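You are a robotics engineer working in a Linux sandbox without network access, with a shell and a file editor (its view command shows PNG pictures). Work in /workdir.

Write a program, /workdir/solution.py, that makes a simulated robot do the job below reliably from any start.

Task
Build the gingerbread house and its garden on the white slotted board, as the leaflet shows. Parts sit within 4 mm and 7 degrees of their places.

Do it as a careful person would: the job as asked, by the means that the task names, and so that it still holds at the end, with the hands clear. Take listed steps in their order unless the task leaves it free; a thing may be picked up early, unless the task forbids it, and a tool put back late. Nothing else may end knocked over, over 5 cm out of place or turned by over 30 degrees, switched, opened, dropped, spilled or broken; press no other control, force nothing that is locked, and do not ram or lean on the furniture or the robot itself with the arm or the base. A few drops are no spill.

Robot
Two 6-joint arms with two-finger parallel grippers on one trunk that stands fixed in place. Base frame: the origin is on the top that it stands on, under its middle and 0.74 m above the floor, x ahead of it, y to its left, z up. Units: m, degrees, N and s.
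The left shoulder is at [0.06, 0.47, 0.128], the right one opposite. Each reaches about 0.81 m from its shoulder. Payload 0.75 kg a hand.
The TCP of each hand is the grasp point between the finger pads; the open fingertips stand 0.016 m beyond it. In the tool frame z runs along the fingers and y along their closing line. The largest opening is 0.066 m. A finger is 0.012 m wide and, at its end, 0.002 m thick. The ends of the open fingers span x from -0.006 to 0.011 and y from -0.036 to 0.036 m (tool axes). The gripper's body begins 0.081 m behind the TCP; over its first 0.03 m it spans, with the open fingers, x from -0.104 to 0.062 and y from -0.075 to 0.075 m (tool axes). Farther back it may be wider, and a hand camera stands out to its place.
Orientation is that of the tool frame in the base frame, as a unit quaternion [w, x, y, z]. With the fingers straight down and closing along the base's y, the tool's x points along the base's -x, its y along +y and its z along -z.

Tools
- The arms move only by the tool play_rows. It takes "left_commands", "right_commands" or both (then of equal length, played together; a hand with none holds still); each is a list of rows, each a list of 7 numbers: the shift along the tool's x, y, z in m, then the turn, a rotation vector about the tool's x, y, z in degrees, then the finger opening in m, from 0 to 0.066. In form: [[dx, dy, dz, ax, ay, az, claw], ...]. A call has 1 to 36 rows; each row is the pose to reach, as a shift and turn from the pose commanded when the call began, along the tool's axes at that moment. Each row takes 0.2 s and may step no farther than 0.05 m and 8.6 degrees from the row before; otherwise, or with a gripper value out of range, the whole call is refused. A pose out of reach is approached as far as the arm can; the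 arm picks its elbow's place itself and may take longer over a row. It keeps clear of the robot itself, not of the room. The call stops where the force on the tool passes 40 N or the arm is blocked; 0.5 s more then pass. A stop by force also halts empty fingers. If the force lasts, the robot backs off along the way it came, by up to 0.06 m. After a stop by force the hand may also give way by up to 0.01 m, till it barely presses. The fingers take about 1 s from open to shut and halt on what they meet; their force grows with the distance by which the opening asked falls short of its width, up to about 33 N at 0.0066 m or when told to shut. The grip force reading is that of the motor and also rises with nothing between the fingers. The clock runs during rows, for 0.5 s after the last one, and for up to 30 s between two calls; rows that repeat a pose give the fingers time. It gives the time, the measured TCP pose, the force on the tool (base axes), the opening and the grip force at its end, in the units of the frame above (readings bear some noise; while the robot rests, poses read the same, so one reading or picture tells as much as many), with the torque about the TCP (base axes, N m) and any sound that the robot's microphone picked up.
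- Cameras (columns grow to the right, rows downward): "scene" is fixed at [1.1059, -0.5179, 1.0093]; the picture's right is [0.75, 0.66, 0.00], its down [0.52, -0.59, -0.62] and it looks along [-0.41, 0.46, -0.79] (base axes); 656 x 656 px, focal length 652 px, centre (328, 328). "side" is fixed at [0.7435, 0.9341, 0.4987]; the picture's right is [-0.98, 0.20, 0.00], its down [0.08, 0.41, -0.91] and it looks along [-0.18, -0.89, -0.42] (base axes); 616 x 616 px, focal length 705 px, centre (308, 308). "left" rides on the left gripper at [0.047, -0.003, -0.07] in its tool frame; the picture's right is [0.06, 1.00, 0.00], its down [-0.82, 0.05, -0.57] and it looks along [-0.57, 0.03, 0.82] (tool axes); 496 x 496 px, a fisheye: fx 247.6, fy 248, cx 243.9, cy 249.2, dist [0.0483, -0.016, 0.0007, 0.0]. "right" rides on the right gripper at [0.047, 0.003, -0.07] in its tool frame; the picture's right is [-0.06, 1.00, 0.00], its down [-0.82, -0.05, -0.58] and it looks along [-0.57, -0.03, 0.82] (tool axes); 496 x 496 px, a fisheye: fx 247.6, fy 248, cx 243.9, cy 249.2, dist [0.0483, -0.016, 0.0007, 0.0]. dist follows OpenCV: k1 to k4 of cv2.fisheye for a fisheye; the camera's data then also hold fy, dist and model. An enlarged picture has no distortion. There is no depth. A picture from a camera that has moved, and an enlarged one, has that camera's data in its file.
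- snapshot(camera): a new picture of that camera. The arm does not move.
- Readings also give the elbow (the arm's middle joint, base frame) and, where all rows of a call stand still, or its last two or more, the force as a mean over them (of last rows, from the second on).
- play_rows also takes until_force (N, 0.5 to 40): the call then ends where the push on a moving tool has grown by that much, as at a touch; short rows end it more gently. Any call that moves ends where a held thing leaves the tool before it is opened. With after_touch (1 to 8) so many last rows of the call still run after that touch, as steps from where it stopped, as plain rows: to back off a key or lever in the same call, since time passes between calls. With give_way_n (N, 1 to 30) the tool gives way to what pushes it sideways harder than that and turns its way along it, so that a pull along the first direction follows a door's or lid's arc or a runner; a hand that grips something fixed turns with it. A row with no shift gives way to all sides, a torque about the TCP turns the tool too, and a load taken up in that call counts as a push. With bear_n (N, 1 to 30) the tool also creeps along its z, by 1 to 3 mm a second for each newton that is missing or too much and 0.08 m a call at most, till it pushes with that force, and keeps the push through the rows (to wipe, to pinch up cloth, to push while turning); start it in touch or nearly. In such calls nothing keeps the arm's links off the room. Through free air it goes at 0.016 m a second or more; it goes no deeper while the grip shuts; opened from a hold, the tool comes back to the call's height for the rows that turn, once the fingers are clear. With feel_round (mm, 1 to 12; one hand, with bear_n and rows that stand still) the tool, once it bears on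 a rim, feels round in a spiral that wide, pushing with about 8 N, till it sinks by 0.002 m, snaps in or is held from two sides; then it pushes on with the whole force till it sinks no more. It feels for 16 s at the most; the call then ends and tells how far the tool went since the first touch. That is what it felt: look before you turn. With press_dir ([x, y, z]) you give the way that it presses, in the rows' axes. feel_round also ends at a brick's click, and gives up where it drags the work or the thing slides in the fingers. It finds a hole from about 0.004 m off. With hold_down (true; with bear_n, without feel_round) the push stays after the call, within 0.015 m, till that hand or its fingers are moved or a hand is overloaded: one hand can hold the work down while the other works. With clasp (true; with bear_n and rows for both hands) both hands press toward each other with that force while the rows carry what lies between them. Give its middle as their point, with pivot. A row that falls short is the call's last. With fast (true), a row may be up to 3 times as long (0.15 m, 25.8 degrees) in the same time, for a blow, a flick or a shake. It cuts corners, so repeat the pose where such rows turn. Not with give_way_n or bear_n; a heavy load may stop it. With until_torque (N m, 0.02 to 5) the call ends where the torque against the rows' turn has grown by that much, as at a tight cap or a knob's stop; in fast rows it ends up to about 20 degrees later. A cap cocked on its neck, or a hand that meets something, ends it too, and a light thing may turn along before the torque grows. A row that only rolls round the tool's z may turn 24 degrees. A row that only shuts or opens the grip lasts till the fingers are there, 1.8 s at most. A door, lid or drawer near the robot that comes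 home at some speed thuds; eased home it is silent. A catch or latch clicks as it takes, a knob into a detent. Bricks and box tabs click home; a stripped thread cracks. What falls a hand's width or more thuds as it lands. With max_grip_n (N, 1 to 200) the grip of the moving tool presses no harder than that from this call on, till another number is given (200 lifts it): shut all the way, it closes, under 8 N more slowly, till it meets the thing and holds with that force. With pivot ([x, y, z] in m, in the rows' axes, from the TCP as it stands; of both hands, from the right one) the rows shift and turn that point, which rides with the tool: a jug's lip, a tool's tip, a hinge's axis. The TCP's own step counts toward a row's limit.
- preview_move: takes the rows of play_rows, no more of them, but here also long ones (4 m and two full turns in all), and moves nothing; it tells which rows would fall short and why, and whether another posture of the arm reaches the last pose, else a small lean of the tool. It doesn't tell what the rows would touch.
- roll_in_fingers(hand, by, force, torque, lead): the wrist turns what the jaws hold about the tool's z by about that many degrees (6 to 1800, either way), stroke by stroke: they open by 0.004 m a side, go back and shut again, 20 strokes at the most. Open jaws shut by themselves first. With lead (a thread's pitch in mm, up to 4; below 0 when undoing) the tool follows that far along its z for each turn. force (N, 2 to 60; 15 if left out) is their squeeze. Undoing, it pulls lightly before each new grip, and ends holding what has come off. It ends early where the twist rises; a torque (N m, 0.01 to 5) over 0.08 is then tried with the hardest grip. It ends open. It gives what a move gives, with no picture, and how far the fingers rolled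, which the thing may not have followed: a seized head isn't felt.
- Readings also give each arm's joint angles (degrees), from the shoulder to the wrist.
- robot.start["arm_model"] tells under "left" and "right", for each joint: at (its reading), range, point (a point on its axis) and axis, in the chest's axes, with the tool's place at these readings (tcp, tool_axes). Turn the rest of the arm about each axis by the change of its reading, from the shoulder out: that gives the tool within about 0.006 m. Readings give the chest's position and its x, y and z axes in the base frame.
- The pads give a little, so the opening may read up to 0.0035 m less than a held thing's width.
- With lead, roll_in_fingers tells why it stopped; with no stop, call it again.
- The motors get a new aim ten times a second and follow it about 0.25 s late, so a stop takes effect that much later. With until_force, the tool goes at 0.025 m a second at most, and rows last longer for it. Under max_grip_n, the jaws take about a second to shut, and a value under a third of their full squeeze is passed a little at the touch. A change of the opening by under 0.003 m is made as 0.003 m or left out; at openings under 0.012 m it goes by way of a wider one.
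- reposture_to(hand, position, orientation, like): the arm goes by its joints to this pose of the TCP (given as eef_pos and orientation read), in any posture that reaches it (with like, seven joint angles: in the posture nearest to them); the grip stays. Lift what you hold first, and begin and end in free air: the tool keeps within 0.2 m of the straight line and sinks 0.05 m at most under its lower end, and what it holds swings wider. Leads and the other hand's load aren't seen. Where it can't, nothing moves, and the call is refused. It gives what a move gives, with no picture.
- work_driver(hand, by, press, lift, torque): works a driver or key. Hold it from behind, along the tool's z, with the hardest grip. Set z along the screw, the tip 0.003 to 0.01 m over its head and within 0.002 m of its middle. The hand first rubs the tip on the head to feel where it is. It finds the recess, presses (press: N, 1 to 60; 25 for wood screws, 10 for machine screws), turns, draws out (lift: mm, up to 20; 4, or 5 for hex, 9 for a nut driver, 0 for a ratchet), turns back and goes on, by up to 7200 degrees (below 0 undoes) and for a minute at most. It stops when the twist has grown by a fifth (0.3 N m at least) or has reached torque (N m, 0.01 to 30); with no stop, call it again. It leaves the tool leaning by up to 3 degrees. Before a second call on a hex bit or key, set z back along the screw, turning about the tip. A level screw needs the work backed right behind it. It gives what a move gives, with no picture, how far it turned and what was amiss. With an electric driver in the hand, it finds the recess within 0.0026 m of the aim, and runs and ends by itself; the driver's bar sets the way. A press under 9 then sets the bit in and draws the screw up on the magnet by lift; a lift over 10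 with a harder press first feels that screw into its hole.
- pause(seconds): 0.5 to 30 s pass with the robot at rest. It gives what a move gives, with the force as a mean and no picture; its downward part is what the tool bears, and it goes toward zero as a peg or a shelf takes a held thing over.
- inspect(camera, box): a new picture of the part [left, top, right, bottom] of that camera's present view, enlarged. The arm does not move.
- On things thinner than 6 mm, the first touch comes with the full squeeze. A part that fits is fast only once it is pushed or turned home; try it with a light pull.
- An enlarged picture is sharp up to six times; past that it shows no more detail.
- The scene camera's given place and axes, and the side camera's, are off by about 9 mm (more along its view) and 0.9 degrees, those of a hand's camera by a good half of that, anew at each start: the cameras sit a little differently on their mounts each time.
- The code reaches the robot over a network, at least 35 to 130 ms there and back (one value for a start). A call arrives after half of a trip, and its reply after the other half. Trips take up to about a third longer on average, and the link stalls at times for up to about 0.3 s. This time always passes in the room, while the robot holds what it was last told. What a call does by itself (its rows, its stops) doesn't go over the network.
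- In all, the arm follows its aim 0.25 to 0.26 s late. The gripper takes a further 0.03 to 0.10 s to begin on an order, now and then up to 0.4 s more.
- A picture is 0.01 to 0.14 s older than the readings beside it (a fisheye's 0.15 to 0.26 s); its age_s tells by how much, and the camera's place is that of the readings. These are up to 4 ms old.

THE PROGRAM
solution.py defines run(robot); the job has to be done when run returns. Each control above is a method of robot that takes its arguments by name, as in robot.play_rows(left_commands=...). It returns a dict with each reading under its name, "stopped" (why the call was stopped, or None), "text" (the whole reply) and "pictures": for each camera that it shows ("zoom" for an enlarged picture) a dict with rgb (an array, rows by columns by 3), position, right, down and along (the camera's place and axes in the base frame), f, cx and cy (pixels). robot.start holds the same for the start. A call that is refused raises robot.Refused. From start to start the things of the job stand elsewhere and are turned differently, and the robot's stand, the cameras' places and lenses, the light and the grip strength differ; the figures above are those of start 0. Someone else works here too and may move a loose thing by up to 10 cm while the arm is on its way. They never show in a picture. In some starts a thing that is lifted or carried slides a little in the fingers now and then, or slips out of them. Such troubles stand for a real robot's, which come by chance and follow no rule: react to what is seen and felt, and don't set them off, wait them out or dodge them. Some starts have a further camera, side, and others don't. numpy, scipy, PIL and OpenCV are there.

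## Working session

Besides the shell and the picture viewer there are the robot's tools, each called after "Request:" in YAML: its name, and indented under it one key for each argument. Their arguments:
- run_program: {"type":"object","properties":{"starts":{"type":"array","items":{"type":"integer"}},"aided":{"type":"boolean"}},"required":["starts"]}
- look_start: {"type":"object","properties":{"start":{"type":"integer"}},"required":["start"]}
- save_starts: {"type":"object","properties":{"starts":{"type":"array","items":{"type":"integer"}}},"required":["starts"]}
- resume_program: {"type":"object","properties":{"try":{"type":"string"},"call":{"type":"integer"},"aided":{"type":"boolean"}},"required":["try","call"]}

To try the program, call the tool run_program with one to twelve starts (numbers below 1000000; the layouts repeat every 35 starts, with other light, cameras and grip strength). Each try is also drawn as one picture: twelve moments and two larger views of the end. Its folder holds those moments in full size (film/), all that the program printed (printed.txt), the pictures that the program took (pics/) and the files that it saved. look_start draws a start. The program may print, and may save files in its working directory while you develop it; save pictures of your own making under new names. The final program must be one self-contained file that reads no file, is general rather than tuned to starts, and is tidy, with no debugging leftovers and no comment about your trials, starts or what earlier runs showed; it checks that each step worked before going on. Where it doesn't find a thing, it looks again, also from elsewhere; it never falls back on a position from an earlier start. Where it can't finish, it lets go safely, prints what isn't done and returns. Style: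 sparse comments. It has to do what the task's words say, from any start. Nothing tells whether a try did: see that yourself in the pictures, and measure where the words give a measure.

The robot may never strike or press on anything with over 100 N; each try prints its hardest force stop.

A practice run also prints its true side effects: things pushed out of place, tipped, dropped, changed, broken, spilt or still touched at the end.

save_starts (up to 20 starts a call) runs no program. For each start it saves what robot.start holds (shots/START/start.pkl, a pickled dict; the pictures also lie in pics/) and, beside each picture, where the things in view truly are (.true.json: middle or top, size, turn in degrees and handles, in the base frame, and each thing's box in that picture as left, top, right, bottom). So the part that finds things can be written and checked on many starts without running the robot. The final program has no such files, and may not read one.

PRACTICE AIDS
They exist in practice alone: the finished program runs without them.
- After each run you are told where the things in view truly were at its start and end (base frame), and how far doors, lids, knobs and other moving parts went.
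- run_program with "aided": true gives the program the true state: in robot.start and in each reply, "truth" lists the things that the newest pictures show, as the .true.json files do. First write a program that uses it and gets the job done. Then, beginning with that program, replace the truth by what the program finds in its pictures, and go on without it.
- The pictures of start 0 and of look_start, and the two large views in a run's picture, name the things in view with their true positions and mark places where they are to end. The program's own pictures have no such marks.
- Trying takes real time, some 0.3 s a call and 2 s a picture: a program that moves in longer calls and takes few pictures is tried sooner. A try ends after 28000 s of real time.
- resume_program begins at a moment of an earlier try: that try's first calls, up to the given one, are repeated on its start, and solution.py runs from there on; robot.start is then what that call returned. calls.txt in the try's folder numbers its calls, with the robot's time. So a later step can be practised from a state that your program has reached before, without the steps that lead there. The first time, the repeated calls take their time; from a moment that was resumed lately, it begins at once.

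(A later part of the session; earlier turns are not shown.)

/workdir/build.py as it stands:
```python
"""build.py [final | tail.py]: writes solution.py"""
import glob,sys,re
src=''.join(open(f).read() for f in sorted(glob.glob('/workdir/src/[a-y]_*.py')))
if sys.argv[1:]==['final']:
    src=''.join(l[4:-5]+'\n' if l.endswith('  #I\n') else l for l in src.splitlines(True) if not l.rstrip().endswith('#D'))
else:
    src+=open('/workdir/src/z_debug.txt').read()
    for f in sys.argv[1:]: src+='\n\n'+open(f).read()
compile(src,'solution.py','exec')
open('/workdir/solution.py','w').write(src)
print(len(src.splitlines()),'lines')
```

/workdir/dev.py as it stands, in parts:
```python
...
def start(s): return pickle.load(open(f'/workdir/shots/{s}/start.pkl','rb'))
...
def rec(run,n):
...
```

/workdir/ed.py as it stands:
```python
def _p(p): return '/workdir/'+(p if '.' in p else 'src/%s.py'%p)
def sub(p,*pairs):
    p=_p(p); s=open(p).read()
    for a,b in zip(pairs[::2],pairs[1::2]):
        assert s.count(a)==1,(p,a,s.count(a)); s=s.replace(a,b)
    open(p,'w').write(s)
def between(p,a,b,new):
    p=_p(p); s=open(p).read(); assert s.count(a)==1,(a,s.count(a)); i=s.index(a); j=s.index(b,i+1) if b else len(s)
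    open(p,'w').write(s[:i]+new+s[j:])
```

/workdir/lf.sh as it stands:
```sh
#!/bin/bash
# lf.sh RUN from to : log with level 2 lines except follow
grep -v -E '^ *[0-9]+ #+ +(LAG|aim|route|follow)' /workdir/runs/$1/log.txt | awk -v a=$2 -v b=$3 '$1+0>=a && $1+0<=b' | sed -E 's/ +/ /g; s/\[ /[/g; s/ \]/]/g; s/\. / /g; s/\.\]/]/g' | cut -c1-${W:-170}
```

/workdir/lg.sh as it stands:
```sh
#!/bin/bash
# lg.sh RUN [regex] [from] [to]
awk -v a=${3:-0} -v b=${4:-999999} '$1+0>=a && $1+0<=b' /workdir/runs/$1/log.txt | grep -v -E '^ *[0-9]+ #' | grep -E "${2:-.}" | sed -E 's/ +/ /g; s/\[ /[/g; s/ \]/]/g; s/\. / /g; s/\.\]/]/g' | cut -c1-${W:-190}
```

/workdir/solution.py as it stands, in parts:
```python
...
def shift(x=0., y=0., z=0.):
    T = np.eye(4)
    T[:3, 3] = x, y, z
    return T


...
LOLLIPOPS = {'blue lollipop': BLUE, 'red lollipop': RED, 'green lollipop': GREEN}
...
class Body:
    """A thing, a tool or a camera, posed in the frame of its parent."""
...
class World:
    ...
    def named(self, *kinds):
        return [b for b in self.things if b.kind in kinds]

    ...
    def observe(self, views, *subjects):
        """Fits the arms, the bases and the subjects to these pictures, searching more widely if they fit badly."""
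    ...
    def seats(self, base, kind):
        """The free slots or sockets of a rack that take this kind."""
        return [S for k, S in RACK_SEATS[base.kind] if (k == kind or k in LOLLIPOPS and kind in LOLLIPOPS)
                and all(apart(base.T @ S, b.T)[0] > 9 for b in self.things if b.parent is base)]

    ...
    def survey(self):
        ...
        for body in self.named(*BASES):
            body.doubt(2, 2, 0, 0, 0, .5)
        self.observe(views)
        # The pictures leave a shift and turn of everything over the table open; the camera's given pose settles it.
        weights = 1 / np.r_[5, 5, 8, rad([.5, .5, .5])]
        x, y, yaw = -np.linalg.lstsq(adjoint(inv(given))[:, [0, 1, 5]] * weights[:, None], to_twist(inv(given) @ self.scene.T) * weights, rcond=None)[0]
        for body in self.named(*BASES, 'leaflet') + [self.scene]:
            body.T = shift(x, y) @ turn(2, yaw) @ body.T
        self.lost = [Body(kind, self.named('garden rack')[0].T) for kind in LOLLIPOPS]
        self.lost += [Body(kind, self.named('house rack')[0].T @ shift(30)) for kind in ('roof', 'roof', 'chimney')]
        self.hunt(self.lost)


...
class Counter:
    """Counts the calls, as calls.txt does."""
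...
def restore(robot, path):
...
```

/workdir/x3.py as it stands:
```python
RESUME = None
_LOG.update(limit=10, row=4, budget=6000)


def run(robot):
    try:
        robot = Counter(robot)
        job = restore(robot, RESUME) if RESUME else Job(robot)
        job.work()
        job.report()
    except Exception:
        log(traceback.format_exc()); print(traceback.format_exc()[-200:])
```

```bash
cd /workdir && cat > p.py <<'E'
from ed import *
sub('f_world',"""        self.lost = [Body(kind, self.named('garden rack')[0].T) for kind in LOLLIPOPS]
        self.lost += [Body(kind, self.named('house rack')[0].T @ shift(30)) for kind in ('roof', 'roof', 'chimney')]
""","""        self.lost = [Body(kind, self.named('house rack')[0].T @ shift(30)) for kind in ('roof', 'roof', 'chimney')]
        self.lost += [Body(kind, self.named('garden rack')[0].T) for kind in LOLLIPOPS]
""")
E
python3 p.py; python3 build.py x3.py; python3 -m pyflakes solution.py 2>&1 | head; cat > t35.py <<'E'
from dev import *
import dev
job=restore(Counter(type('F',(),dict(start=start(0),Refused=Exception))),'runs/019_start143/cp_step3.pkl')
V,B,A,d=rec('019_start143',1); V[0].camera=job.scene
t=time.time(); f=job.observe(V,job.named('door')[0]); print(time.time()-t)
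print(job.seats(job.named('board')[0],'wall'),len(job.seats(job.named('board')[0],'fence')),len(job.seats(job.named('garden rack')[0],'red lollipop')))
E
python3 t35.py
```

```text
2419 lines
python3.13: No module named pyflakes
   0    observe s share 0.16 906 ground 0.16 wider 1 1 3 | door 0.17/9 [-0. -0. -0.  0.  0. -0.] rec None
0.7558670043945312
[] 4 2
```

Request:
run_program:
  starts: [175,176,177,180,181,182,183,195]

```text
start 175: the program ran to its end; ended at 1253 s after 669 calls; force stops 0; side effects: none; picture: runs/020_start175/film.png
truly, at the start (base frame, m): slotted house board middle [0.554, 0.058, 0.01], turned -12.0 degrees; gingerbread wall middle [0.519, -0.359, 0.041], turned 94.0 degrees; gingerbread wall middle [0.446, -0.189, 0.041], turned 94.0 degrees; gingerbread gable middle [0.508, -0.217, 0.056], turned 94.0 degrees; gingerbread gable middle [0.457, -0.331, 0.056], turned 94.0 degrees; chocolate door biscuit middle [0.579, -0.379, 0.034], turned 94.0 degrees; gingerbread roof middle [0.665, -0.349, 0.026], turned 78.0 degrees; gingerbread roof middle [0.638, -0.188, 0.026], turned 94.0 degrees; gingerbread ridge middle [0.565, -0.202, 0.026], turned 94.0 degrees; gingerbread chimney middle [0.579, -0.288, 0.031], turned -156.0 degrees; notched tree biscuit middle [0.402, 0.328, 0.047], turned 78.0 degrees; pointed tree biscuit middle [0.424, 0.435, 0.047], turned 78.0 degrees; gingerbread man middle [0.519, 0.36, 0.038], turned 78.0 degrees; snowman biscuit middle [0.535, 0.438, 0.037], turned 78.0 degrees; gingerbread fence middle [0.555, 0.268, 0.027], turned 78.0 degrees; gingerbread fence middle [0.571, 0.349, 0.027], turned 78.0 degrees
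truly, at the end (base frame, m): slotted house board middle [0.55, 0.068, 0.01], turned -12.0 degrees; gingerbread wall middle [0.499, 0.115, 0.042], turned 77.0 degrees; gingerbread wall middle [0.576, 0.098, 0.042], turned -103.0 degrees; gingerbread gable middle [0.528, 0.062, 0.057], turned 168.0 degrees; gingerbread gable middle [0.547, 0.15, 0.057], turned -12.0 degrees; chocolate door biscuit middle [0.525, 0.05, 0.035], turned 168.0 degrees; gingerbread roof middle [0.574, 0.099, 0.102], turned 78.0 degrees; gingerbread roof middle [0.501, 0.115, 0.102], turned -102.0 degrees; gingerbread ridge middle [0.538, 0.106, 0.113], turned -102.0 degrees; gingerbread chimney middle [0.538, 0.105, 0.138], turned 78.0 degrees; notched tree biscuit middle [0.654, 0.102, 0.048], turned -12.0 degrees; pointed tree biscuit middle [0.655, 0.101, 0.062], turned 78.0 degrees; gingerbread man middle [0.594, 0.026, 0.039], turned -12.0 degrees; snowman biscuit middle [0.649, 0.024, 0.038], turned -12.0 degrees; gingerbread fence middle [0.443, 0.005, 0.028], turned -12.0 degrees; gingerbread fence middle [0.566, -0.022, 0.028], turned -13.0 degrees
The house and its garden are built.

start 176: the program ran to its end; ended at 1206 s after 631 calls; force stops 0; side effects: none; picture: runs/020_start176/film.png
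truly, at the start (base frame, m): slotted house board middle [0.426, -0.012, 0.01], turned 94.0 degrees; gingerbread wall middle [0.415, -0.414, 0.041], turned 82.0 degrees; gingerbread wall middle [0.382, -0.231, 0.041], turned 82.0 degrees; gingerbread gable middle [0.436, -0.273, 0.056], turned 82.0 degrees; gingerbread gable middle [0.361, -0.373, 0.056], turned 82.0 degrees; chocolate door biscuit middle [0.469, -0.447, 0.034], turned 82.0 degrees; gingerbread roof middle [0.569, -0.46, 0.026], turned 153.0 degrees; gingerbread roof middle [0.607, -0.285, 0.026], turned -1.0 degrees; gingerbread ridge middle [0.495, -0.271, 0.026], turned 82.0 degrees; gingerbread chimney middle [0.468, -0.362, 0.031], turned 118.0 degrees; notched tree biscuit middle [0.366, 0.259, 0.047], turned 80.0 degrees; pointed tree biscuit middle [0.385, 0.367, 0.047], turned 80.0 degrees; gingerbread man middle [0.482, 0.294, 0.038], turned 80.0 degrees; snowman biscuit middle [0.496, 0.373, 0.037], turned 80.0 degrees; gingerbread fence middle [0.52, 0.204, 0.027], turned 80.0 degrees; gingerbread fence middle [0.535, 0.284, 0.027], turned 80.0 degrees
truly, at the end (base frame, m): slotted house board middle [0.43, -0.002, 0.01], turned 93.0 degrees; gingerbread wall middle [0.398, -0.062, 0.042], turned -177.0 degrees; gingerbread wall middle [0.394, 0.016, 0.042], turned -177.0 degrees; gingerbread gable middle [0.351, -0.025, 0.057], turned 93.0 degrees; gingerbread gable middle [0.442, -0.021, 0.057], turned 93.0 degrees; chocolate door biscuit middle [0.454, -0.02, 0.035], turned 93.0 degrees; gingerbread roof middle [0.399, -0.061, 0.102], turned -177.0 degrees; gingerbread roof middle [0.396, 0.014, 0.102], turned 3.0 degrees; gingerbread ridge middle [0.396, -0.024, 0.113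], turned -177.0 degrees; gingerbread chimney middle [0.397, -0.023, 0.138], turned 3.0 degrees; notched tree biscuit middle [0.371, 0.09, 0.048], turned 93.0 degrees; pointed tree biscuit middle [0.37, 0.09, 0.062], turned 3.0 degrees; gingerbread man middle [0.46, 0.052, 0.039], turned 93.0 degrees; snowman biscuit middle [0.447, 0.106, 0.038], turned 93.0 degrees; gingerbread fence middle [0.519, -0.087, 0.028], turned 93.0 degrees; gingerbread fence middle [0.513, 0.037, 0.028], turned 93.0 degrees
The house and its garden are built.

start 177: the program ran to its end; ended at 1273 s after 658 calls; force stops 0; side effects: none; picture: runs/020_start177/film.png
truly, at the start (base frame, m): slotted house board middle [0.48, -0.029, 0.01], turned 94.0 degrees; gingerbread wall middle [0.478, -0.421, 0.041], turned 92.0 degrees; gingerbread wall middle [0.411, -0.248, 0.041], turned 92.0 degrees; gingerbread gable middle [0.472, -0.278, 0.056], turned 92.0 degrees; gingerbread gable middle [0.417, -0.39, 0.056], turned 92.0 degrees; chocolate door biscuit middle [0.537, -0.442, 0.034], turned 92.0 degrees; gingerbread roof middle [0.637, -0.465, 0.026], turned -75.0 degrees; gingerbread roof middle [0.627, -0.221, 0.026], turned 3.0 degrees; gingerbread ridge middle [0.53, -0.266, 0.026], turned 92.0 degrees; gingerbread chimney middle [0.533, -0.36, 0.031], turned 51.0 degrees; notched tree biscuit middle [0.44, 0.225, 0.047], turned 90.0 degrees; pointed tree biscuit middle [0.44, 0.335, 0.047], turned 90.0 degrees; gingerbread man middle [0.548, 0.28, 0.038], turned 90.0 degrees; snowman biscuit middle [0.548, 0.36, 0.037], turned 90.0 degrees; gingerbread fence middle [0.602, 0.198, 0.027], turned 90.0 degrees; gingerbread fence middle [0.602,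 0.28, 0.027], turned 90.0 degrees
truly, at the end (base frame, m): slotted house board middle [0.471, -0.022, 0.01], turned 90.0 degrees; gingerbread wall middle [0.436, -0.081, 0.042], turned -180.0 degrees; gingerbread wall middle [0.436, -0.003, 0.042], turned -180.0 degrees; gingerbread gable middle [0.391, -0.042, 0.057], turned 90.0 degrees; gingerbread gable middle [0.481, -0.041, 0.057], turned 90.0 degrees; chocolate door biscuit middle [0.494, -0.042, 0.035], turned -90.0 degrees; gingerbread roof middle [0.436, -0.004, 0.102], turned 0.0 degrees; gingerbread roof middle [0.435, -0.079, 0.102], turned -180.0 degrees; gingerbread ridge middle [0.436, -0.042, 0.113], turned -179.0 degrees; gingerbread chimney middle [0.436, -0.042, 0.138], turned -179.0 degrees; notched tree biscuit middle [0.416, 0.073, 0.048], turned 90.0 degrees; pointed tree biscuit middle [0.416, 0.073, 0.062], turned 1.0 degrees; gingerbread man middle [0.503, 0.03, 0.039], turned 90.0 degrees; snowman biscuit middle [0.492, 0.085, 0.038], turned 90.0 degrees; gingerbread fence middle [0.555, -0.112, 0.028], turned 90.0 degrees; gingerbread fence middle [0.555, 0.013, 0.028], turned 90.0 degrees
The house and its garden are built.

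start 180: the program ran to its end; ended at 1275 s after 680 calls; force stops 0; side effects: none; picture: runs/020_start180/film.png
truly, at the start (base frame, m): slotted house board middle [0.53, 0.04, 0.01], turned 90.0 degrees; gingerbread wall middle [0.476, -0.359, 0.041], turned 95.0 degrees; gingerbread wall middle [0.401, -0.189, 0.041], turned 95.0 degrees; gingerbread gable middle [0.463, -0.217, 0.056], turned 95.0 degrees; gingerbread gable middle [0.413, -0.332, 0.056], turned 95.0 degrees; chocolate door biscuit middle [0.536, -0.378, 0.034], turned 95.0 degrees; gingerbread roof middle [0.647, -0.414, 0.023], turned 71.0 degrees; gingerbread roof middle [0.593, -0.187, 0.026], turned 95.0 degrees; gingerbread ridge middle [0.52, -0.202, 0.026], turned 95.0 degrees; gingerbread chimney middle [0.599, -0.284, 0.031], turned 32.0 degrees; notched tree biscuit middle [0.44, 0.275, 0.047], turned 90.0 degrees; pointed tree biscuit middle [0.44, 0.385, 0.047], turned 90.0 degrees; gingerbread man middle [0.548, 0.33, 0.038], turned 90.0 degrees; snowman biscuit middle [0.548, 0.41, 0.037], turned 90.0 degrees; gingerbread fence middle [0.602, 0.248, 0.027], turned 90.0 degrees; gingerbread fence middle [0.602, 0.33, 0.027], turned 90.0 degrees
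truly, at the end (base frame, m): slotted house board middle [0.522, 0.05, 0.01], turned 85.0 degrees; gingerbread wall middle [0.483, -0.006, 0.042], turned 176.0 degrees; gingerbread wall middle [0.489, 0.071, 0.042], turned 176.0 degrees; gingerbread gable middle [0.441, 0.036, 0.057], turned 86.0 degrees; gingerbread gable middle [0.531, 0.029, 0.057], turned 86.0 degrees; chocolate door biscuit middle [0.543, 0.028, 0.035], turned -95.0 degrees; gingerbread roof middle [0.487, 0.07, 0.102], turned 176.0 degrees; gingerbread roof middle [0.485, -0.005, 0.102], turned 176.0 degrees; gingerbread ridge middle [0.486, 0.032, 0.113], turned 176.0 degrees; gingerbread chimney middle [0.487, 0.032, 0.138], turned -4.0 degrees; notched tree biscuit middle [0.475, 0.149, 0.048], turned 85.0 degrees; pointed tree biscuit middle [0.475, 0.149, 0.062], turned -4.0 degrees; gingerbread man middle [0.558, 0.098, 0.039], turned 85.0 degrees; snowman biscuit middle [0.552, 0.154, 0.038], turned 85.0 degrees; gingerbread fence middle [0.608, 0.078, 0.028], turned 85.0 degrees; gingerbread fence middle [0.614, 0.14, 0.028], turned 85.0 degrees
The house and its garden are built.

start 181: the program ran to its end; ended at 1632 s after 824 calls; force stops 0; side effects: none; picture: runs/020_start181/film.png
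truly, at the start (base frame, m): slotted house board middle [0.521, -0.018, 0.01], turned 90.0 degrees; gingerbread wall middle [0.48, -0.403, 0.041], turned 90.0 degrees; gingerbread wall middle [0.42, -0.227, 0.041], turned 90.0 degrees; gingerbread gable middle [0.48, -0.26, 0.056], turned 90.0 degrees; gingerbread gable middle [0.42, -0.37, 0.056], turned 90.0 degrees; chocolate door biscuit middle [0.538, -0.427, 0.034], turned 90.0 degrees; gingerbread roof middle [0.637, -0.424, 0.026], turned -149.0 degrees; gingerbread roof middle [0.618, -0.206, 0.026], turned -178.0 degrees; gingerbread ridge middle [0.538, -0.25, 0.026], turned 90.0 degrees; gingerbread chimney middle [0.538, -0.362, 0.031], turned 90.0 degrees; notched tree biscuit middle [0.457, 0.234, 0.047], turned 82.0 degrees; pointed tree biscuit middle [0.471, 0.343, 0.047], turned 82.0 degrees; gingerbread man middle [0.571, 0.274, 0.038], turned 82.0 degrees; snowman biscuit middle [0.582, 0.353, 0.037], turned 82.0 degrees; gingerbread fence middle [0.614, 0.186, 0.027], turned 82.0 degrees; gingerbread fence middle [0.625, 0.267, 0.027], turned 82.0 degrees
truly, at the end (base frame, m): slotted house board middle [0.515, -0.009, 0.01], turned 86.0 degrees; gingerbread wall middle [0.476, -0.065, 0.042], turned 176.0 degrees; gingerbread wall middle [0.482, 0.013, 0.042], turned 176.0 degrees; gingerbread gable middle [0.433, -0.023, 0.057], turned 86.0 degrees; gingerbread gable middle [0.523, -0.029, 0.057], turned 86.0 degrees; chocolate door biscuit middle [0.536, -0.031, 0.035], turned -94.0 degrees; gingerbread roof middle [0.478, -0.064, 0.102], turned 176.0 degrees; gingerbread roof middle [0.482, 0.011, 0.102], turned 176.0 degrees; gingerbread ridge middle [0.479, -0.026, 0.113],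 turned 176.0 degrees; gingerbread chimney middle [0.48, -0.026, 0.138], turned 176.0 degrees; notched tree biscuit middle [0.467, 0.09, 0.048], turned 86.0 degrees; pointed tree biscuit middle [0.467, 0.089, 0.062], turned -4.0 degrees; gingerbread man middle [0.551, 0.04, 0.039], turned 86.0 degrees; snowman biscuit middle [0.545, 0.095, 0.038], turned 86.0 degrees; gingerbread fence middle [0.601, 0.02, 0.028], turned 86.0 degrees; gingerbread fence middle [0.606, 0.082, 0.028], turned 86.0 degrees
The house and its garden are built.

start 182: the program ran to its end; ended at 1539 s after 736 calls; force stops 0; side effects: none; picture: runs/020_start182/film.png
truly, at the start (base frame, m): slotted house board middle [0.524, 0.043, 0.01], turned -8.0 degrees; gingerbread wall middle [0.489, -0.357, 0.041], turned 91.0 degrees; gingerbread wall middle [0.425, -0.182, 0.041], turned 91.0 degrees; gingerbread gable middle [0.486, -0.214, 0.056], turned 91.0 degrees; gingerbread gable middle [0.428, -0.325, 0.056], turned 91.0 degrees; chocolate door biscuit middle [0.547, -0.38, 0.034], turned 91.0 degrees; gingerbread roof middle [0.672, -0.327, 0.024], turned 104.0 degrees; gingerbread roof middle [0.648, -0.157, 0.026], turned -17.0 degrees; gingerbread ridge middle [0.544, -0.203, 0.026], turned 91.0 degrees; gingerbread chimney middle [0.55, -0.327, 0.031], turned -96.0 degrees; notched tree biscuit middle [0.398, 0.33, 0.047], turned 80.0 degrees; pointed tree biscuit middle [0.418, 0.439, 0.047], turned 80.0 degrees; gingerbread man middle [0.514, 0.365, 0.038], turned 80.0 degrees; snowman biscuit middle [0.529, 0.444, 0.037], turned 80.0 degrees; gingerbread fence middle [0.552, 0.274, 0.027], turned 80.0 degrees; gingerbread fence middle [0.567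, 0.355, 0.027], turned 80.0 degrees
truly, at the end (base frame, m): slotted house board middle [0.496, 0.052, 0.01], turned -4.0 degrees; gingerbread wall middle [0.44, 0.091, 0.042], turned 86.0 degrees; gingerbread wall middle [0.517, 0.086, 0.042], turned -94.0 degrees; gingerbread gable middle [0.481, 0.134, 0.057], turned -4.0 degrees; gingerbread gable middle [0.475, 0.044, 0.057], turned 176.0 degrees; chocolate door biscuit middle [0.475, 0.031, 0.035], turned -4.0 degrees; gingerbread roof middle [0.441, 0.092, 0.102], turned -94.0 degrees; gingerbread roof middle [0.516, 0.088, 0.102], turned 86.0 degrees; gingerbread ridge middle [0.479, 0.089, 0.113], turned -94.0 degrees; gingerbread chimney middle [0.478, 0.089, 0.138], turned -94.0 degrees; notched tree biscuit middle [0.594, 0.101, 0.048], turned -4.0 degrees; pointed tree biscuit middle [0.595, 0.1, 0.062], turned 86.0 degrees; gingerbread man middle [0.546, 0.016, 0.039], turned 176.0 degrees; snowman biscuit middle [0.601, 0.023, 0.038], turned -4.0 degrees; gingerbread fence middle [0.401, -0.025, 0.028], turned -4.0 degrees; gingerbread fence middle [0.525, -0.034, 0.028], turned 176.0 degrees
The house and its garden are built.

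start 183: the program ran to its end; ended at 450 s after 225 calls; force stops 0; side effects: none; picture: runs/020_start183/film.png
truly, at the start (base frame, m): slotted house board middle [0.465, -0.005, 0.01], turned 90.0 degrees; gingerbread wall middle [0.432, -0.414, 0.041], turned 92.0 degrees; gingerbread wall middle [0.366, -0.24, 0.041], turned 92.0 degrees; gingerbread gable middle [0.427, -0.271, 0.056], turned 92.0 degrees; gingerbread gable middle [0.371, -0.383, 0.056], turned 92.0 degrees; chocolate door biscuit middle [0.49, -0.436, 0.034], turned 92.0 degrees; gingerbread roof middle [0.603, -0.454, 0.026], turned -172.0 degrees; gingerbread roof middle [0.577, -0.238, 0.026], turned -137.0 degrees; gingerbread ridge middle [0.485, -0.259, 0.026], turned 92.0 degrees; gingerbread chimney middle [0.491, -0.385, 0.031], turned 101.0 degrees; notched tree biscuit middle [0.416, 0.221, 0.047], turned 91.0 degrees; pointed tree biscuit middle [0.415, 0.331, 0.047], turned 91.0 degrees; gingerbread man middle [0.523, 0.277, 0.038], turned 91.0 degrees; snowman biscuit middle [0.522, 0.357, 0.037], turned 91.0 degrees; gingerbread fence middle [0.578, 0.196, 0.027], turned 91.0 degrees; gingerbread fence middle [0.577, 0.278, 0.027], turned 91.0 degrees
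truly, at the end (base frame, m): slotted house board middle [0.437, -0.138, 0.01], turned 90.0 degrees; gingerbread wall middle [0.403, -0.196, 0.042], turned 180.0 degrees; gingerbread wall middle [0.403, -0.118, 0.042], turned 180.0 degrees; gingerbread gable middle [0.358, -0.157, 0.057], turned 90.0 degrees; gingerbread gable middle [0.448, -0.158, 0.057], turned 90.0 degrees; chocolate door biscuit middle [0.46, -0.158, 0.035], turned -90.0 degrees; gingerbread roof middle [0.591, -0.555, 0.026], turned -177.0 degrees; gingerbread roof middle [0.573, -0.354, 0.026], turned -136.0 degrees; gingerbread ridge middle [0.482, -0.377, 0.026], turned 92.0 degrees; gingerbread chimney middle [0.489, -0.502, 0.031], turned 102.0 degrees; notched tree biscuit middle [0.399, 0.373, 0.047], turned 90.0 degrees; pointed tree biscuit middle [0.399, 0.482, 0.047], turned 90.0 degrees; gingerbread man middle [0.507, 0.428, 0.038], turned 90.0 degrees; snowman biscuit middle [0.507, 0.508, 0.037], turned 90.0 degrees; gingerbread fence middle [0.561, 0.346, 0.027], turned 90.0 degrees; gingerbread fence middle [0.561, 0.427, 0.027], turned 90.0 degrees
  File "solution.py", line 2140, in persist
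    troubled(self, action, trouble)  #D
    ~~~~~~~~^^^^^^^^^^^^^^^^^^^^^^^
  File "solution.py", line 2395, in troubled
    raise Abort()
<run_path>.Abort

start 195: the program ran to its end; ended at 1442 s after 740 calls; force stops 0; side effects: none; picture: runs/020_start195/film.png
truly, at the start (base frame, m): slotted house board middle [0.499, 0.026, 0.01], turned -167.0 degrees; gingerbread wall middle [0.452, -0.349, 0.041], turned 87.0 degrees; gingerbread wall middle [0.401, -0.17, 0.041], turned 87.0 degrees; gingerbread gable middle [0.459, -0.206, 0.056], turned 87.0 degrees; gingerbread gable middle [0.393, -0.313, 0.056], turned 87.0 degrees; chocolate door biscuit middle [0.508, -0.376, 0.034], turned 87.0 degrees; gingerbread roof middle [0.62, -0.351, 0.026], turned 21.0 degrees; gingerbread roof middle [0.592, -0.194, 0.026], turned 87.0 degrees; gingerbread ridge middle [0.517, -0.199, 0.026], turned 87.0 degrees; gingerbread chimney middle [0.512, -0.311, 0.031], turned 87.0 degrees; notched tree biscuit middle [0.42, 0.274, 0.047], turned 82.0 degrees; pointed tree biscuit middle [0.435, 0.383, 0.047], turned 82.0 degrees; gingerbread man middle [0.535, 0.315, 0.038], turned 82.0 degrees; snowman biscuit middle [0.546, 0.394, 0.037], turned 82.0 degrees; gingerbread fence middle [0.577, 0.226, 0.027], turned 82.0 degrees; gingerbread fence middle [0.588, 0.307, 0.027], turned 82.0 degrees
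truly, at the end (base frame, m): slotted house board middle [0.502, 0.034, 0.01], turned -167.0 degrees; gingerbread wall middle [0.567, 0.013, 0.042], turned 102.0 degrees; gingerbread wall middle [0.491, -0.004, 0.042], turned 102.0 degrees; gingerbread gable middle [0.539, -0.04, 0.057], turned 12.0 degrees; gingerbread gable middle [0.52, 0.049, 0.057], turned 12.0 degrees; chocolate door biscuit middle [0.517, 0.061, 0.035], turned 13.0 degrees; gingerbread roof middle [0.493, -0.006, 0.102], turned -78.0 degrees; gingerbread roof middle [0.565, 0.015, 0.102], turned 102.0 degrees; gingerbread ridge middle [0.529, 0.005, 0.113], turned 102.0 degrees; gingerbread chimney middle [0.528, 0.005, 0.138], turned 102.0 degrees; notched tree biscuit middle [0.421, -0.04, 0.048], turned -167.0 degrees; pointed tree biscuit middle [0.421, -0.04, 0.062], turned 102.0 degrees; gingerbread man middle [0.445, 0.054, 0.039], turned -168.0 degrees; snowman biscuit middle [0.394, 0.033, 0.038], turned 12.0 degrees; gingerbread fence middle [0.572, 0.136, 0.028], turned 12.0 degrees; gingerbread fence middle [0.45, 0.109, 0.028], turned -167.0 degrees
The house and its garden are built.
```

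```bash
cd /workdir; for s in 175 176 177 180 181 182 183 195; do echo == $s; ./lg.sh 020_start$s 'TROUBLE|DONE|UNBUILT|STOPPED|display' | cut -c1-200; done; ./lg.sh 020_start183 'FETCH|ASIDE|PUSH|bench' | tail -22
```

```text
== 175
1374 display 3.96 22.00 0.68
2084 DONE [] [9, 6, 11]
== 176
1975 DONE [] [11, 10, 12]
== 177
2102 DONE [] [12, 4, 15]
== 180
1991 DONE [] [6, 5, 17]
== 181
1688 TROUBLE step Awkward('the blue lollipop sits badly in the hand') call 542 at ['step', 'fetch', 'set_aside', 'fit_in', 'destination']
1827 display 4.22 0 0.00
1971 TROUBLE step Missing(<<run_path>.Body object at 0x7fb58cf990d0>) red lollipop call 618 at ['step', 'fetch', 'set_aside', 'pick']
2541 DONE [] [7, 3, 15]
== 182
 392 TROUBLE slide Interrupted('the board is not to be seen') call 109 at ['slide', 'push']
 869 display 4.04 0 0.00
 911 display 5.17 5.00 0.38
 951 display 6.82 4.00 0.29
 989 display 7.32 4.00 0.29
1024 display 8.01 4.00 0.29
2519 DONE [] [10, 6, 32]
== 183
 606 TROUBLE step Interrupted('the door is not in its place') call 208 at ['step']
 620 TROUBLE step Interrupted('the door cannot be brought to its place') call 213 at ['step', 'fetch']
 629 TROUBLE step Interrupted('the door cannot be brought to its place') call 217 at ['step', 'fetch']
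 638 TROUBLE step Interrupted('the door cannot be brought to its place') call 221 at ['step', 'fetch']
 648 TROUBLE step Interrupted('the door cannot be brought to its place') call 225 at ['step', 'fetch']
== 195
1384 TROUBLE step Awkward('the notched tree does not go in') call 453 at ['step', 'fit_in']
2405 DONE [] [7, 6, 9]
 145 bench right 3.55 [425 -150 0 0 0 89.9]
 158 bench left 3.45 [425 150 0 0 0 89.9]
 159 ASIDE blue lollipop 30.77 table [260 220 7.33] tilt 70.00 [-1.82 -0.49 52.18]
 206 ASIDE red lollipop 32.97 table [290 350 7.33] tilt 80.00 [-1.9 0.51 51.85]
 246 PUSH garden rack [496.7 270.5 0 0 0 0.6] to [465 433.1 0 0 0 0.2] 3.00 ('left', array([22., -120]), array([-13.3, -13.3, -89.3]), array([-36.02, 161.7]))
 282 FETCH roof 1.26 inf [0 0 15] tilt 0.00
 312 PUSH house rack [469.5 -331.7 0 0 0 1.6] to [465 -453.1 0 0 0 0.4] 1.04 ('right', array([13.5, 140]), array([0., 0., 180]), array([-3.07, -121.46]))
 341 PUSH board [466.3 -11.7 0 0 0 90] to [425 -150 0 0 0 89.9] 1.43 ('left', array([135., -40]), array([24.3, 2.4, -90.9]), array([-37.44, -139.35]))
 374 CHECKPOINT bench_right call 115 cpu 54 robot t 240.70
 380 FETCH wall 0.00 inf [0 0 51] tilt 0.00
 428 FETCH wall 0.22 inf [6 0 51] tilt 10.00
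 472 FETCH gable 0.02 inf [0 0 52] tilt 0.00
 514 FETCH gable 0.04 inf [0 0 52] tilt 0.00
 556 FETCH door 7.43 inf [0 1.5 38] tilt 18.00
 620 FETCH door inf inf [0 -1.5 32] tilt 60.00
 629 FETCH door inf inf [0 -1.5 32] tilt 60.00
 638 FETCH door inf inf [0 -1.5 32] tilt 60.00
 648 FETCH door inf inf [0 -1.5 32] tilt 60.00
```

```bash
cd /workdir && ./lf.sh 020_start183 550 622; grep -h 'RESULT door' runs/020_*/log.txt | sed -E 's/ +/ /g'; n=$(./lg.sh 020_start183 'door.*rec' 595 607 | tail -1 | sed 's/.*rec //'); S=390 python3 crop.py 020_start183 door 130 $((n-1)) $n ${n}r
```

```text
 555 observe hs share 0.88 1183 | gable 0.88/281 [-0.3 0.3 -0.7 0.1 -0.1 -0.1] rec 35
 555 RESULT gable [-0.3 0.3 -0.7 0.1 -0.1 -0.1] 0
 555 CHECKPOINT step3 call 189 cpu 66 robot t 390.90
 556 FETCH door 7.43 inf [0 1.5 38] tilt 18.00
 563 observe h share 0.76 353 | door 0.64/39 [0.1 -0.2 -0.1 -1.5 0.3 0.1] rec 36
 565 gripped 26.90 20.40 [-0.6 -0.2 0.7 0 -0.3 0.1]
 583 observe hs share 0.90 1265 | door 0.66/121 [0.3 -1 -5.9 1.1 -0.2 -0.3] rec 37
 585 above [-5.59 1.56 2.24] 1 1
 591 swept [-0.72 -0.4 -7.43] [9.4, 6.9, -0.4]
 597 pressed [0.69 -0.76 -20.08] [8.9, 4.5, 8.9]
 606 observe hs share 0.88 1236 ground 0.85 wider 1 20 3 | door 0.75/41 [0.1 -3.4 -5.1 1.5 1.7 1.9] rec 38
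 606 RESULT door [0.1 -3.4 -5.1 1.5 1.7 1.9] 0
 606 TROUBLE step Interrupted('the door is not in its place') call 208 at ['step']
 606 CHECKPOINT trouble208 call 208 cpu 71 robot t 428.90
 615 observe s share 0.81 960 rec 39
 619 observe ssss share 0.88 4127 rec 40
 620 FETCH door inf inf [0 -1.5 32] tilt 60.00
 620 TROUBLE step Interrupted('the door cannot be brought to its place') call 213 at ['step', 'fetch']
 620 CHECKPOINT trouble213 call 213 cpu 74 robot t 438.60
 604 RESULT door [-0. -0.1 -0.6 1.5 -0.1 0. ] 0
 596 RESULT door [-0.6 1.6 -1.1 -2.5 0.4 0.6] 1
 640 RESULT door [ 0.4 0.1 -0.2 3.3 0.1 -0. ] 0
 701 RESULT door [ 0.2 -0.3 0.1 6.1 -0.1 0. ] 2
 731 RESULT door [-0.2 0.6 0.6 3.4 0.1 0.4] 0
 715 RESULT door [ 0.3 -0.1 -0.2 -2.6 0.1 0.1] 0
 606 RESULT door [ 0.1 -3.4 -5.1 1.5 1.7 1.9] 0
 783 RESULT door [ 0.1 0.1 -0.6 1.5 0. 0.1] 1
```

View /workdir/v/a.png

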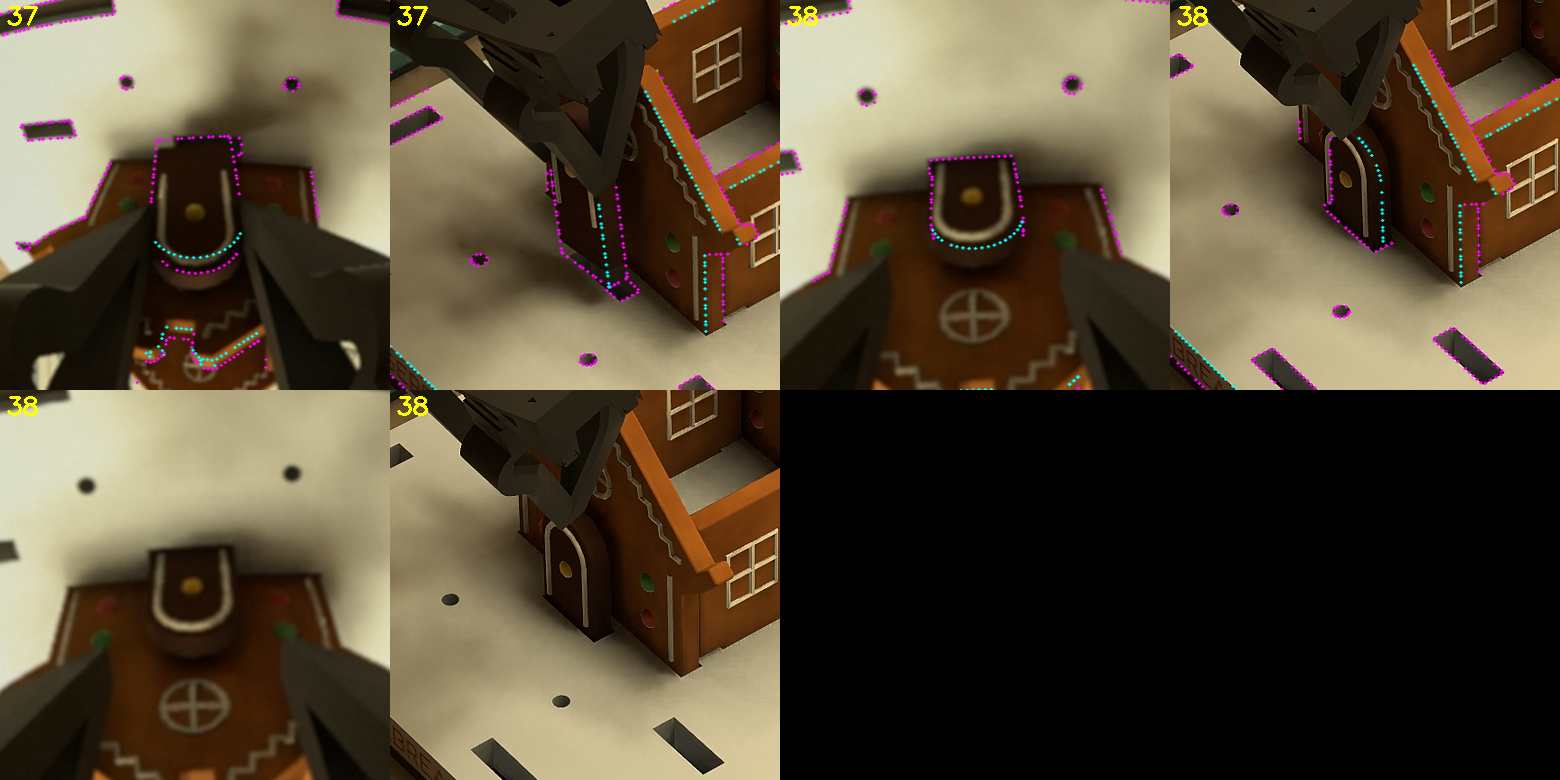

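```bash
cd /workdir && ./lf.sh 020_start182 835 1060 | grep -v sides | cut -c1-140 | head -32; ./lf.sh 020_start182 370 395;  ./lf.sh 020_start195 1215 1460 | cut -c1-140
```

```text
 836 above [0 0] [-0.89 -0.64 27.44] [-0.1 -0.2 0.3]
 838 touched [-0.12 -0.53 18.33] [2.3, 2.5, 2.9]
 840 pressed 3.33 [0.18 -0.39 2.75] [2.1, 2.4, 2.4]
 842 pressed -4 [-1.19 -0.27 -2.34] [3.8, 4.1, 7.0]
 850 observe hs share 0.67 980 | ridge 0.70/186 [-0.3 0.5 -2.1 0.4 0.1 0] rec 56
 850 RESULT ridge [-0.3 0.5 -2.1 0.4 0.1 0] 0
 850 CHECKPOINT step7 call 288 cpu 91 robot t 583.70
 850 FETCH chimney 1.43 inf [0 0 21] tilt 30.00
 855 observe h share 0.88 414 | chimney 0.52/64 [1.1 -0.5 0.9 -0.2 -1.5 2.9] rec 57
 857 gripped 22.20 24.20 [-0.5 -1.6 1.3 0.1 0.2 0.3]
 869 observe hs share 0.76 678 | chimney 0.78/46 [-0.1 0.2 4 -0.5 -0.4 0.1] rec 58
 869 display 4.04 0 0.00
 890 observe hs share 0.72 1015 ground 0.72 wider 1 1 3 | chimney 0.49/158 [-2.2 -0.9 -0.3 -1.8 5.6 -0.4] rec 59
 911 observe hs share 0.73 682 | chimney 0.90/69 [-2 -0 4.8 -0.5 1 -0] rec 60
 911 display 5.17 5.00 0.38
 931 observe hs share 0.73 972 | chimney 0.61/160 [-1.8 0.1 -2.1 -0.5 0.4 0.4] rec 61
 951 observe hs share 0.70 641 | chimney 0.83/69 [-0.5 -0.4 6.8 0.2 0.7 -0.4] rec 62
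 951 display 6.82 4.00 0.29
 970 observe hs share 0.74 944 | chimney 0.60/154 [-0.3 0.3 -0.8 -0.1 0.1 0.1] rec 63
 989 observe hs share 0.72 638 | chimney 0.90/68 [-0.2 -0.5 7.3 0 0.6 -0.3] rec 64
 989 display 7.32 4.00 0.29
1005 observe hs share 0.74 955 | chimney 0.60/150 [-0.1 0.4 -0.6 0.1 0 0] rec 65
1024 observe hs share 0.72 639 | chimney 0.85/72 [-0.3 -0.6 8 0 0.7 -0.5] rec 66
1024 display 8.01 4.00 0.29
1044 observe hs share 0.76 954 | chimney 0.63/150 [-0.2 0.2 -0.7 0 0 0] rec 67
 371 pushed [-21.1 -11.22] [-19.83 -12.03 3.34] [18.1, 6.3, -1.5]
 378 observe hs share 0.84 966 | house rack 0.93/112 [4 3.4 0 0 0 0.8] rec 23
 379 PUSH board [523.7 41.9 0 0 0 -6.7] to [470.9 -110 0 0 0 -6.7] 3.67 ('left', array([27., 100]), array([24.3, 2.4, -90.9]), array([-51.6 , -152.28]))
 392 observe h share 0.30 362 ground 0.30 wider 20 1 3 | tool 0.00/0 [19.8 14.8 -7.6 0.1 1.1 -1.4] rec 24
 392 TROUBLE slide Interrupted('the board is not to be seen') call 109 at ['slide', 'push']
 392 CHECKPOINT trouble109 call 109 cpu 55 robot t 231.80
1228 swept [2.05 5.02 1.94] [-7.0, 6.4, 9.7]
1244 observe hs share 0.49 1103 ground 0.39 wider 5 1 3 | tool 0.00/0 [0.3 1.6 1.4 0 -0.6 -0.1] | notched tree 0.61/254 [-1.2 -0 2.5 0.2 1.1
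1252 above [-4.86 -4.73 3.44] 1 -1
1271 swept [-6.13 -0.21 3.52] [5.4, -4.5, 5.1]
1282 observe hs share 0.48 1038 ground 0.37 wider 1 1 3 | notched tree 0.60/246 [0.8 -0.6 -0.3 -0.5 -0.6 -0.2] rec 83
1288 above [-5.14 4.14 2.96] 1 1
1304 swept [-5.39 2.98 3.02] [6.0, -5.9, 5.8]
1321 observe hs share 0.50 1064 ground 0.39 wider 1 1 3 | notched tree 0.61/227 [1 0.2 0.1 0.2 -0.7 0.1] rec 84
1329 above [5.61 -5.79 3.24] -1 -1
1349 swept [1.2 2.75 2.64] [-10.2, 8.7, 12.1]
1360 observe hs share 0.51 997 ground 0.38 wider 1 1 3 | notched tree 0.64/228 [0.1 -0.1 0.6 -0.3 -0.4 0.8] rec 85
1366 above [5.02 5.32 3.54] -1 1
1381 swept [2.08 6.05 3.13] [-8.3, 6.5, 11.3]
1384 TROUBLE step Awkward('the notched tree does not go in') call 453 at ['step', 'fit_in']
1384 CHECKPOINT trouble453 call 453 cpu 124 robot t 885.20
1406 observe s share 0.72 912 rec 86
1407 observe s share 0.82 916 | board 0.95/152 [-0.1 14.8 0 0 0 0.2] rec 87
1411 observe ssss share 0.84 4559 rec 88
1413 observe ssss share 0.85 4575 | chimney 0.72/170 [0.2 -0.4 0.7 2.1 -6.1 -5.4] rec 89
1414 audit chimney 0.31 150.00 0.75 0.42
1439 observe hs share 0.81 1013 | tool 0.00/0 [-0.1 -3.2 -2.1 -0.4 -0 0.2] | notched tree 0.61/203 [0.9 1 -3 0.2 1.7 0.1] rec 90
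1445 above [-3.94 -3.02 1.92] 1 -1
1453 swept [1.48 1.14 -10.25] [-4.2, 1.7, 1.2]
1460 pressed [2.24 1.94 -14.43] [-4.0, -1.9, 22.9]
```

```bash
cd /workdir && grep -h 'RESULT' runs/020_*/log.txt | sed -E 's/^ *[0-9]+ +RESULT ([a-z ]+) \[.*\] ([0-9])/\1:\2/' | sort | uniq -c | awk '{c=$1; $1=""; printf "%s x%s;", $0, c}'; echo; ./lf.sh 020_start181 1590 2060 | grep -v -E '# |observe s|above|pressed|touched' | cut -c1-150
```

```text
 blue lollipop:0 x8; blue lollipop:2 x2; chimney:0 x5; chimney:2 x1; chimney:5 x1; door:0 x5; door:1 x2; door:2 x1; fence:0 x23; fence:1 x4; fence:2 x1; gable:0 x15; gable:2 x1; green lollipop:0 x8; man:0 x5; man:2 x1; man:3 x1; notched tree:0 x7; notched tree:1 x1; pointed tree:0 x7; red lollipop:0 x7; red lollipop:1 x1; ridge:0 x7; roof:0 x13; roof:1 x1; snowman:0 x5; snowman:4 x2; wall:0 x15; wall:1 x1;
1593 observe hs share 0.84 1375 | blue lollipop 0.85/157 [-3.1 -3 0.3 -3.5 3.7 -0.4] rec 104
1626 observe hs share 0.81 1397 | blue lollipop 0.90/157 [-0.8 -0.5 -0.1 -0.6 0.7 -0.4] rec 105
1660 observe hs share 0.83 1388 | blue lollipop 0.88/159 [-1 -0.6 0.1 -0.7 1.4 -1.3] rec 106
1688 TROUBLE step Awkward('the blue lollipop sits badly in the hand') call 542 at ['step', 'fetch', 'set_aside', 'fit_in', 'destination']
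1688 CHECKPOINT trouble542 call 542 cpu 186 robot t 1109.80
1711 audit red lollipop 0.27 72.00 0.58 0.24
1731 observe hs share 0.85 609 | blue lollipop 0.91/149 [0.5 -0.1 -0.6 -0.3 -0.7 -4.9] rec 110
1749 observe hs share 0.83 790 | blue lollipop 0.90/175 [-0.8 0.2 -0.2 -1.7 0.3 -3.2] rec 111
1754 FETCH blue lollipop inf 7.56 [-0.35 0 49.53] tilt 10.00
1754 ASIDE blue lollipop 7.56 garden rack [455.41 489.4 35.85] tilt 50.00 [1.33 0.77 50.21]
1766 observe h share 0.85 145 | blue lollipop 0.96/69 [0.3 0.6 -0.7 0.1 0.6 0] rec 112
1770 gripped 18.20 33.00 [-4.3 0.5 -5 0.2 -1.5 -0.2]
1793 observe hs share 0.78 880 | blue lollipop 0.89/76 [1.1 0.8 -1 -0.4 0.8 -0.8] rec 113
1827 observe hs share 0.79 882 | blue lollipop 0.88/80 [-4.1 -1.1 0.3 -1.4 4.8 -0.4] rec 114
1827 display 4.22 0 0.00
1838 observe hs share 0.74 664 | blue lollipop 0.85/131 [-5.5 -1.7 1.5 -0.5 2.8 -2.5] rec 115
1851 observe hs share 0.73 1116 | blue lollipop 0.87/143 [0.2 -0.2 -0.1 0.1 -0.8 -5.6] rec 116
1876 observe hs share 0.70 1278 | blue lollipop 0.90/125 [0.6 -1.2 -0.4 -0.6 0 -1.1] rec 117
1876 RESULT blue lollipop [0.6 -1.2 -0.4 -0.6 0 -1.1] 2
1877 FETCH blue lollipop 1.11 inf [-0.59 -0.34 49.62] tilt 20.00
1889 observe h share 0.92 429 | blue lollipop 0.90/45 [1 1.8 -1 2.3 -2.2 0.2] rec 118
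1894 gripped 19.10 32.90 [0.2 -0.4 1.3 -0.2 -0.1 0.1]
1929 observe hs share 0.76 716 | blue lollipop 0.86/96 [-0.5 -1.1 1.5 -1.7 2.1 -0.3] rec 119
1954 observe hs share 0.77 721 | blue lollipop 0.84/118 [-0.1 0.2 -1.4 1.3 0.2 0.4] rec 120
1954 RESULT blue lollipop [-0.1 0.2 -1.4 1.3 0.2 0.4] 0
1954 CHECKPOINT step13 call 615 cpu 211 robot t 1239.00
1957 FETCH red lollipop inf 15.73 [-0.35 0 49.53] tilt 10.00
1957 ASIDE red lollipop 15.73 table [310 520 7.33] tilt 120.00 [-1.67 -0.45 50.5]
1971 observe h share 0.45 137 ground 0.87 wider 1 1 3 | red lollipop 0.03/70 [-1.3 8.3 0.5 8.3 2.9 0.8] rec 121
1971 TROUBLE step Missing(<<run_path>.Body object at 0x7fb58cf990d0>) red lollipop call 618 at ['step', 'fetch', 'set_aside', 'pick']
1971 CHECKPOINT trouble618 call 618 cpu 216 robot t 1251.80
1986 observe h share 0.90 302 rec 124
1991 observe h share 0.78 289 rec 125
1997 find red lollipop 0.77 [459.9 563.9 5.1 -1.3 -3.7 88] 3.57
1997 seek [426.51 631.5 28.84] [] rec 126
2005 FETCH red lollipop 4.15 inf [-1.48 -0.4 50.21] tilt 50.00
2011 observe h share 0.88 407 | red lollipop 0.89/54 [-1.5 -0.7 -1 -0.2 0.4 1.5] rec 127
2016 gripped 18.40 32.60 [-0.2 0.6 1.4 0.1 -0.1 0.2]
2031 observe hs share 0.78 1176 | red lollipop 0.83/144 [3.1 2.4 -0.2 2.6 -2.4 -0.8] rec 128
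2053 observe hs share 0.81 1217 | red lollipop 0.75/131 [0.4 0 -0.9 -2.1 1.8 0.1] rec 129
2053 RESULT red lollipop [0.4 0 -0.9 -2.1 1.8 0.1] 0
2053 CHECKPOINT step14 call 648 cpu 228 robot t 1307.70
2054 FETCH green lollipop 2.36 inf [-0.68 0 49.62] tilt 20.00
```

```bash
cd /workdir && ./lf.sh 020_start195 1170 1230 | cut -c1-200; ./lf.sh 020_start182 300 420 | grep -v '# ' | cut -c1-200; S=390 python3 crop.py 020_start182 chimney 110 66 67 66r 67r
```

```text
1170 observe hs share 0.49 1076 ground 0.35 wider 1 1 3 | notched tree 0.70/225 [0.2 0.3 3.8 0.7 -0.2 0.2] rec 80
1179 above [4.19 -3.31 2.03] -1 -1
1192 swept [0.63 3.36 1.74] [-7.7, 6.7, 9.5]
1204 observe hs share 0.51 1015 ground 0.36 wider 1 1 3 | notched tree 0.67/227 [0.1 -0.6 0.4 -0.9 -0.4 0.5] rec 81
1211 above [4.85 2.46 1.96] -1 1
1228 swept [2.05 5.02 1.94] [-7.0, 6.4, 9.7]
 307 observe hs share 0.82 437 | roof 0.77/339 [-0.3 -1.3 -0.8 -0.5 -1.3 1.3] rec 18
 320 observe hs share 0.85 588 | roof 0.82/282 [1.7 0.2 0.9 -0 -0.2 -0.5] rec 19
 321 PUSH house rack [532.2 -269.2 0 0 0 2.1] to [482.6 -393.2 0 0 0 0.6] 4.21 ('right', array([54., 140]), array([36 , 14.4, -90.9]), array([-43.21, -126.36]))
 331 observe h share 0.86 392 rec 20
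 335 at edge 7.00 [-0.44 0.19 0.78] [-9.8, -9.3, 1.6]
 345 pushed [-43.21 -126.36] [-48.76 -115.12 2.7] [8.0, 13.2, -2.3]
 353 observe hs share 0.82 1322 | house rack 0.81/186 [16 1.5 0 0 0 0] rec 21
 353 PUSH house rack [504.4 -383.4 0 0 0 4] to [482.6 -393.2 0 0 0 0.6] 2.38 ('right', array([135., 28]), array([9.4, 9.4, 89.6]), array([-21.1 , -11.22]))
 363 observe h share 0.90 102 rec 22
 366 at edge 7.00 [0.81 -1.15 0.54] [-11.9, -3.3, -1.1]
 371 pushed [-21.1 -11.22] [-19.83 -12.03 3.34] [18.1, 6.3, -1.5]
 378 observe hs share 0.84 966 | house rack 0.93/112 [4 3.4 0 0 0 0.8] rec 23
 379 PUSH board [523.7 41.9 0 0 0 -6.7] to [470.9 -110 0 0 0 -6.7] 3.67 ('left', array([27., 100]), array([24.3, 2.4, -90.9]), array([-51.6 , -152.28]))
 392 observe h share 0.30 362 ground 0.30 wider 20 1 3 | tool 0.00/0 [19.8 14.8 -7.6 0.1 1.1 -1.4] rec 24
 392 TROUBLE slide Interrupted('the board is not to be seen') call 109 at ['slide', 'push']
 392 CHECKPOINT trouble109 call 109 cpu 55 robot t 231.80
 400 observe s share 0.60 1009 rec 25
 400 observe s share 0.84 1003 | board 0.88/307 [26.2 44.1 0 0 0 -1.7] rec 26
 405 observe ssss share 0.86 3850 rec 27
 410 observe ssss share 0.86 3849 ground 0.86 wider 1 1 3 | chimney 0.51/68 [3.5 1.6 0.1 2.7 -4.6 -1.4] rec 28
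 410 audit chimney 0.25 68.00 0.52 0.56
 410 PUSH board [555.3 82.9 0 0 0 -8.5] to [470.9 -110 0 0 0 -6.7] 4.25 ('left', array([27., 100]), array([14.1, -35.3, 83.1]), array([-83.84, -193.14]))
```

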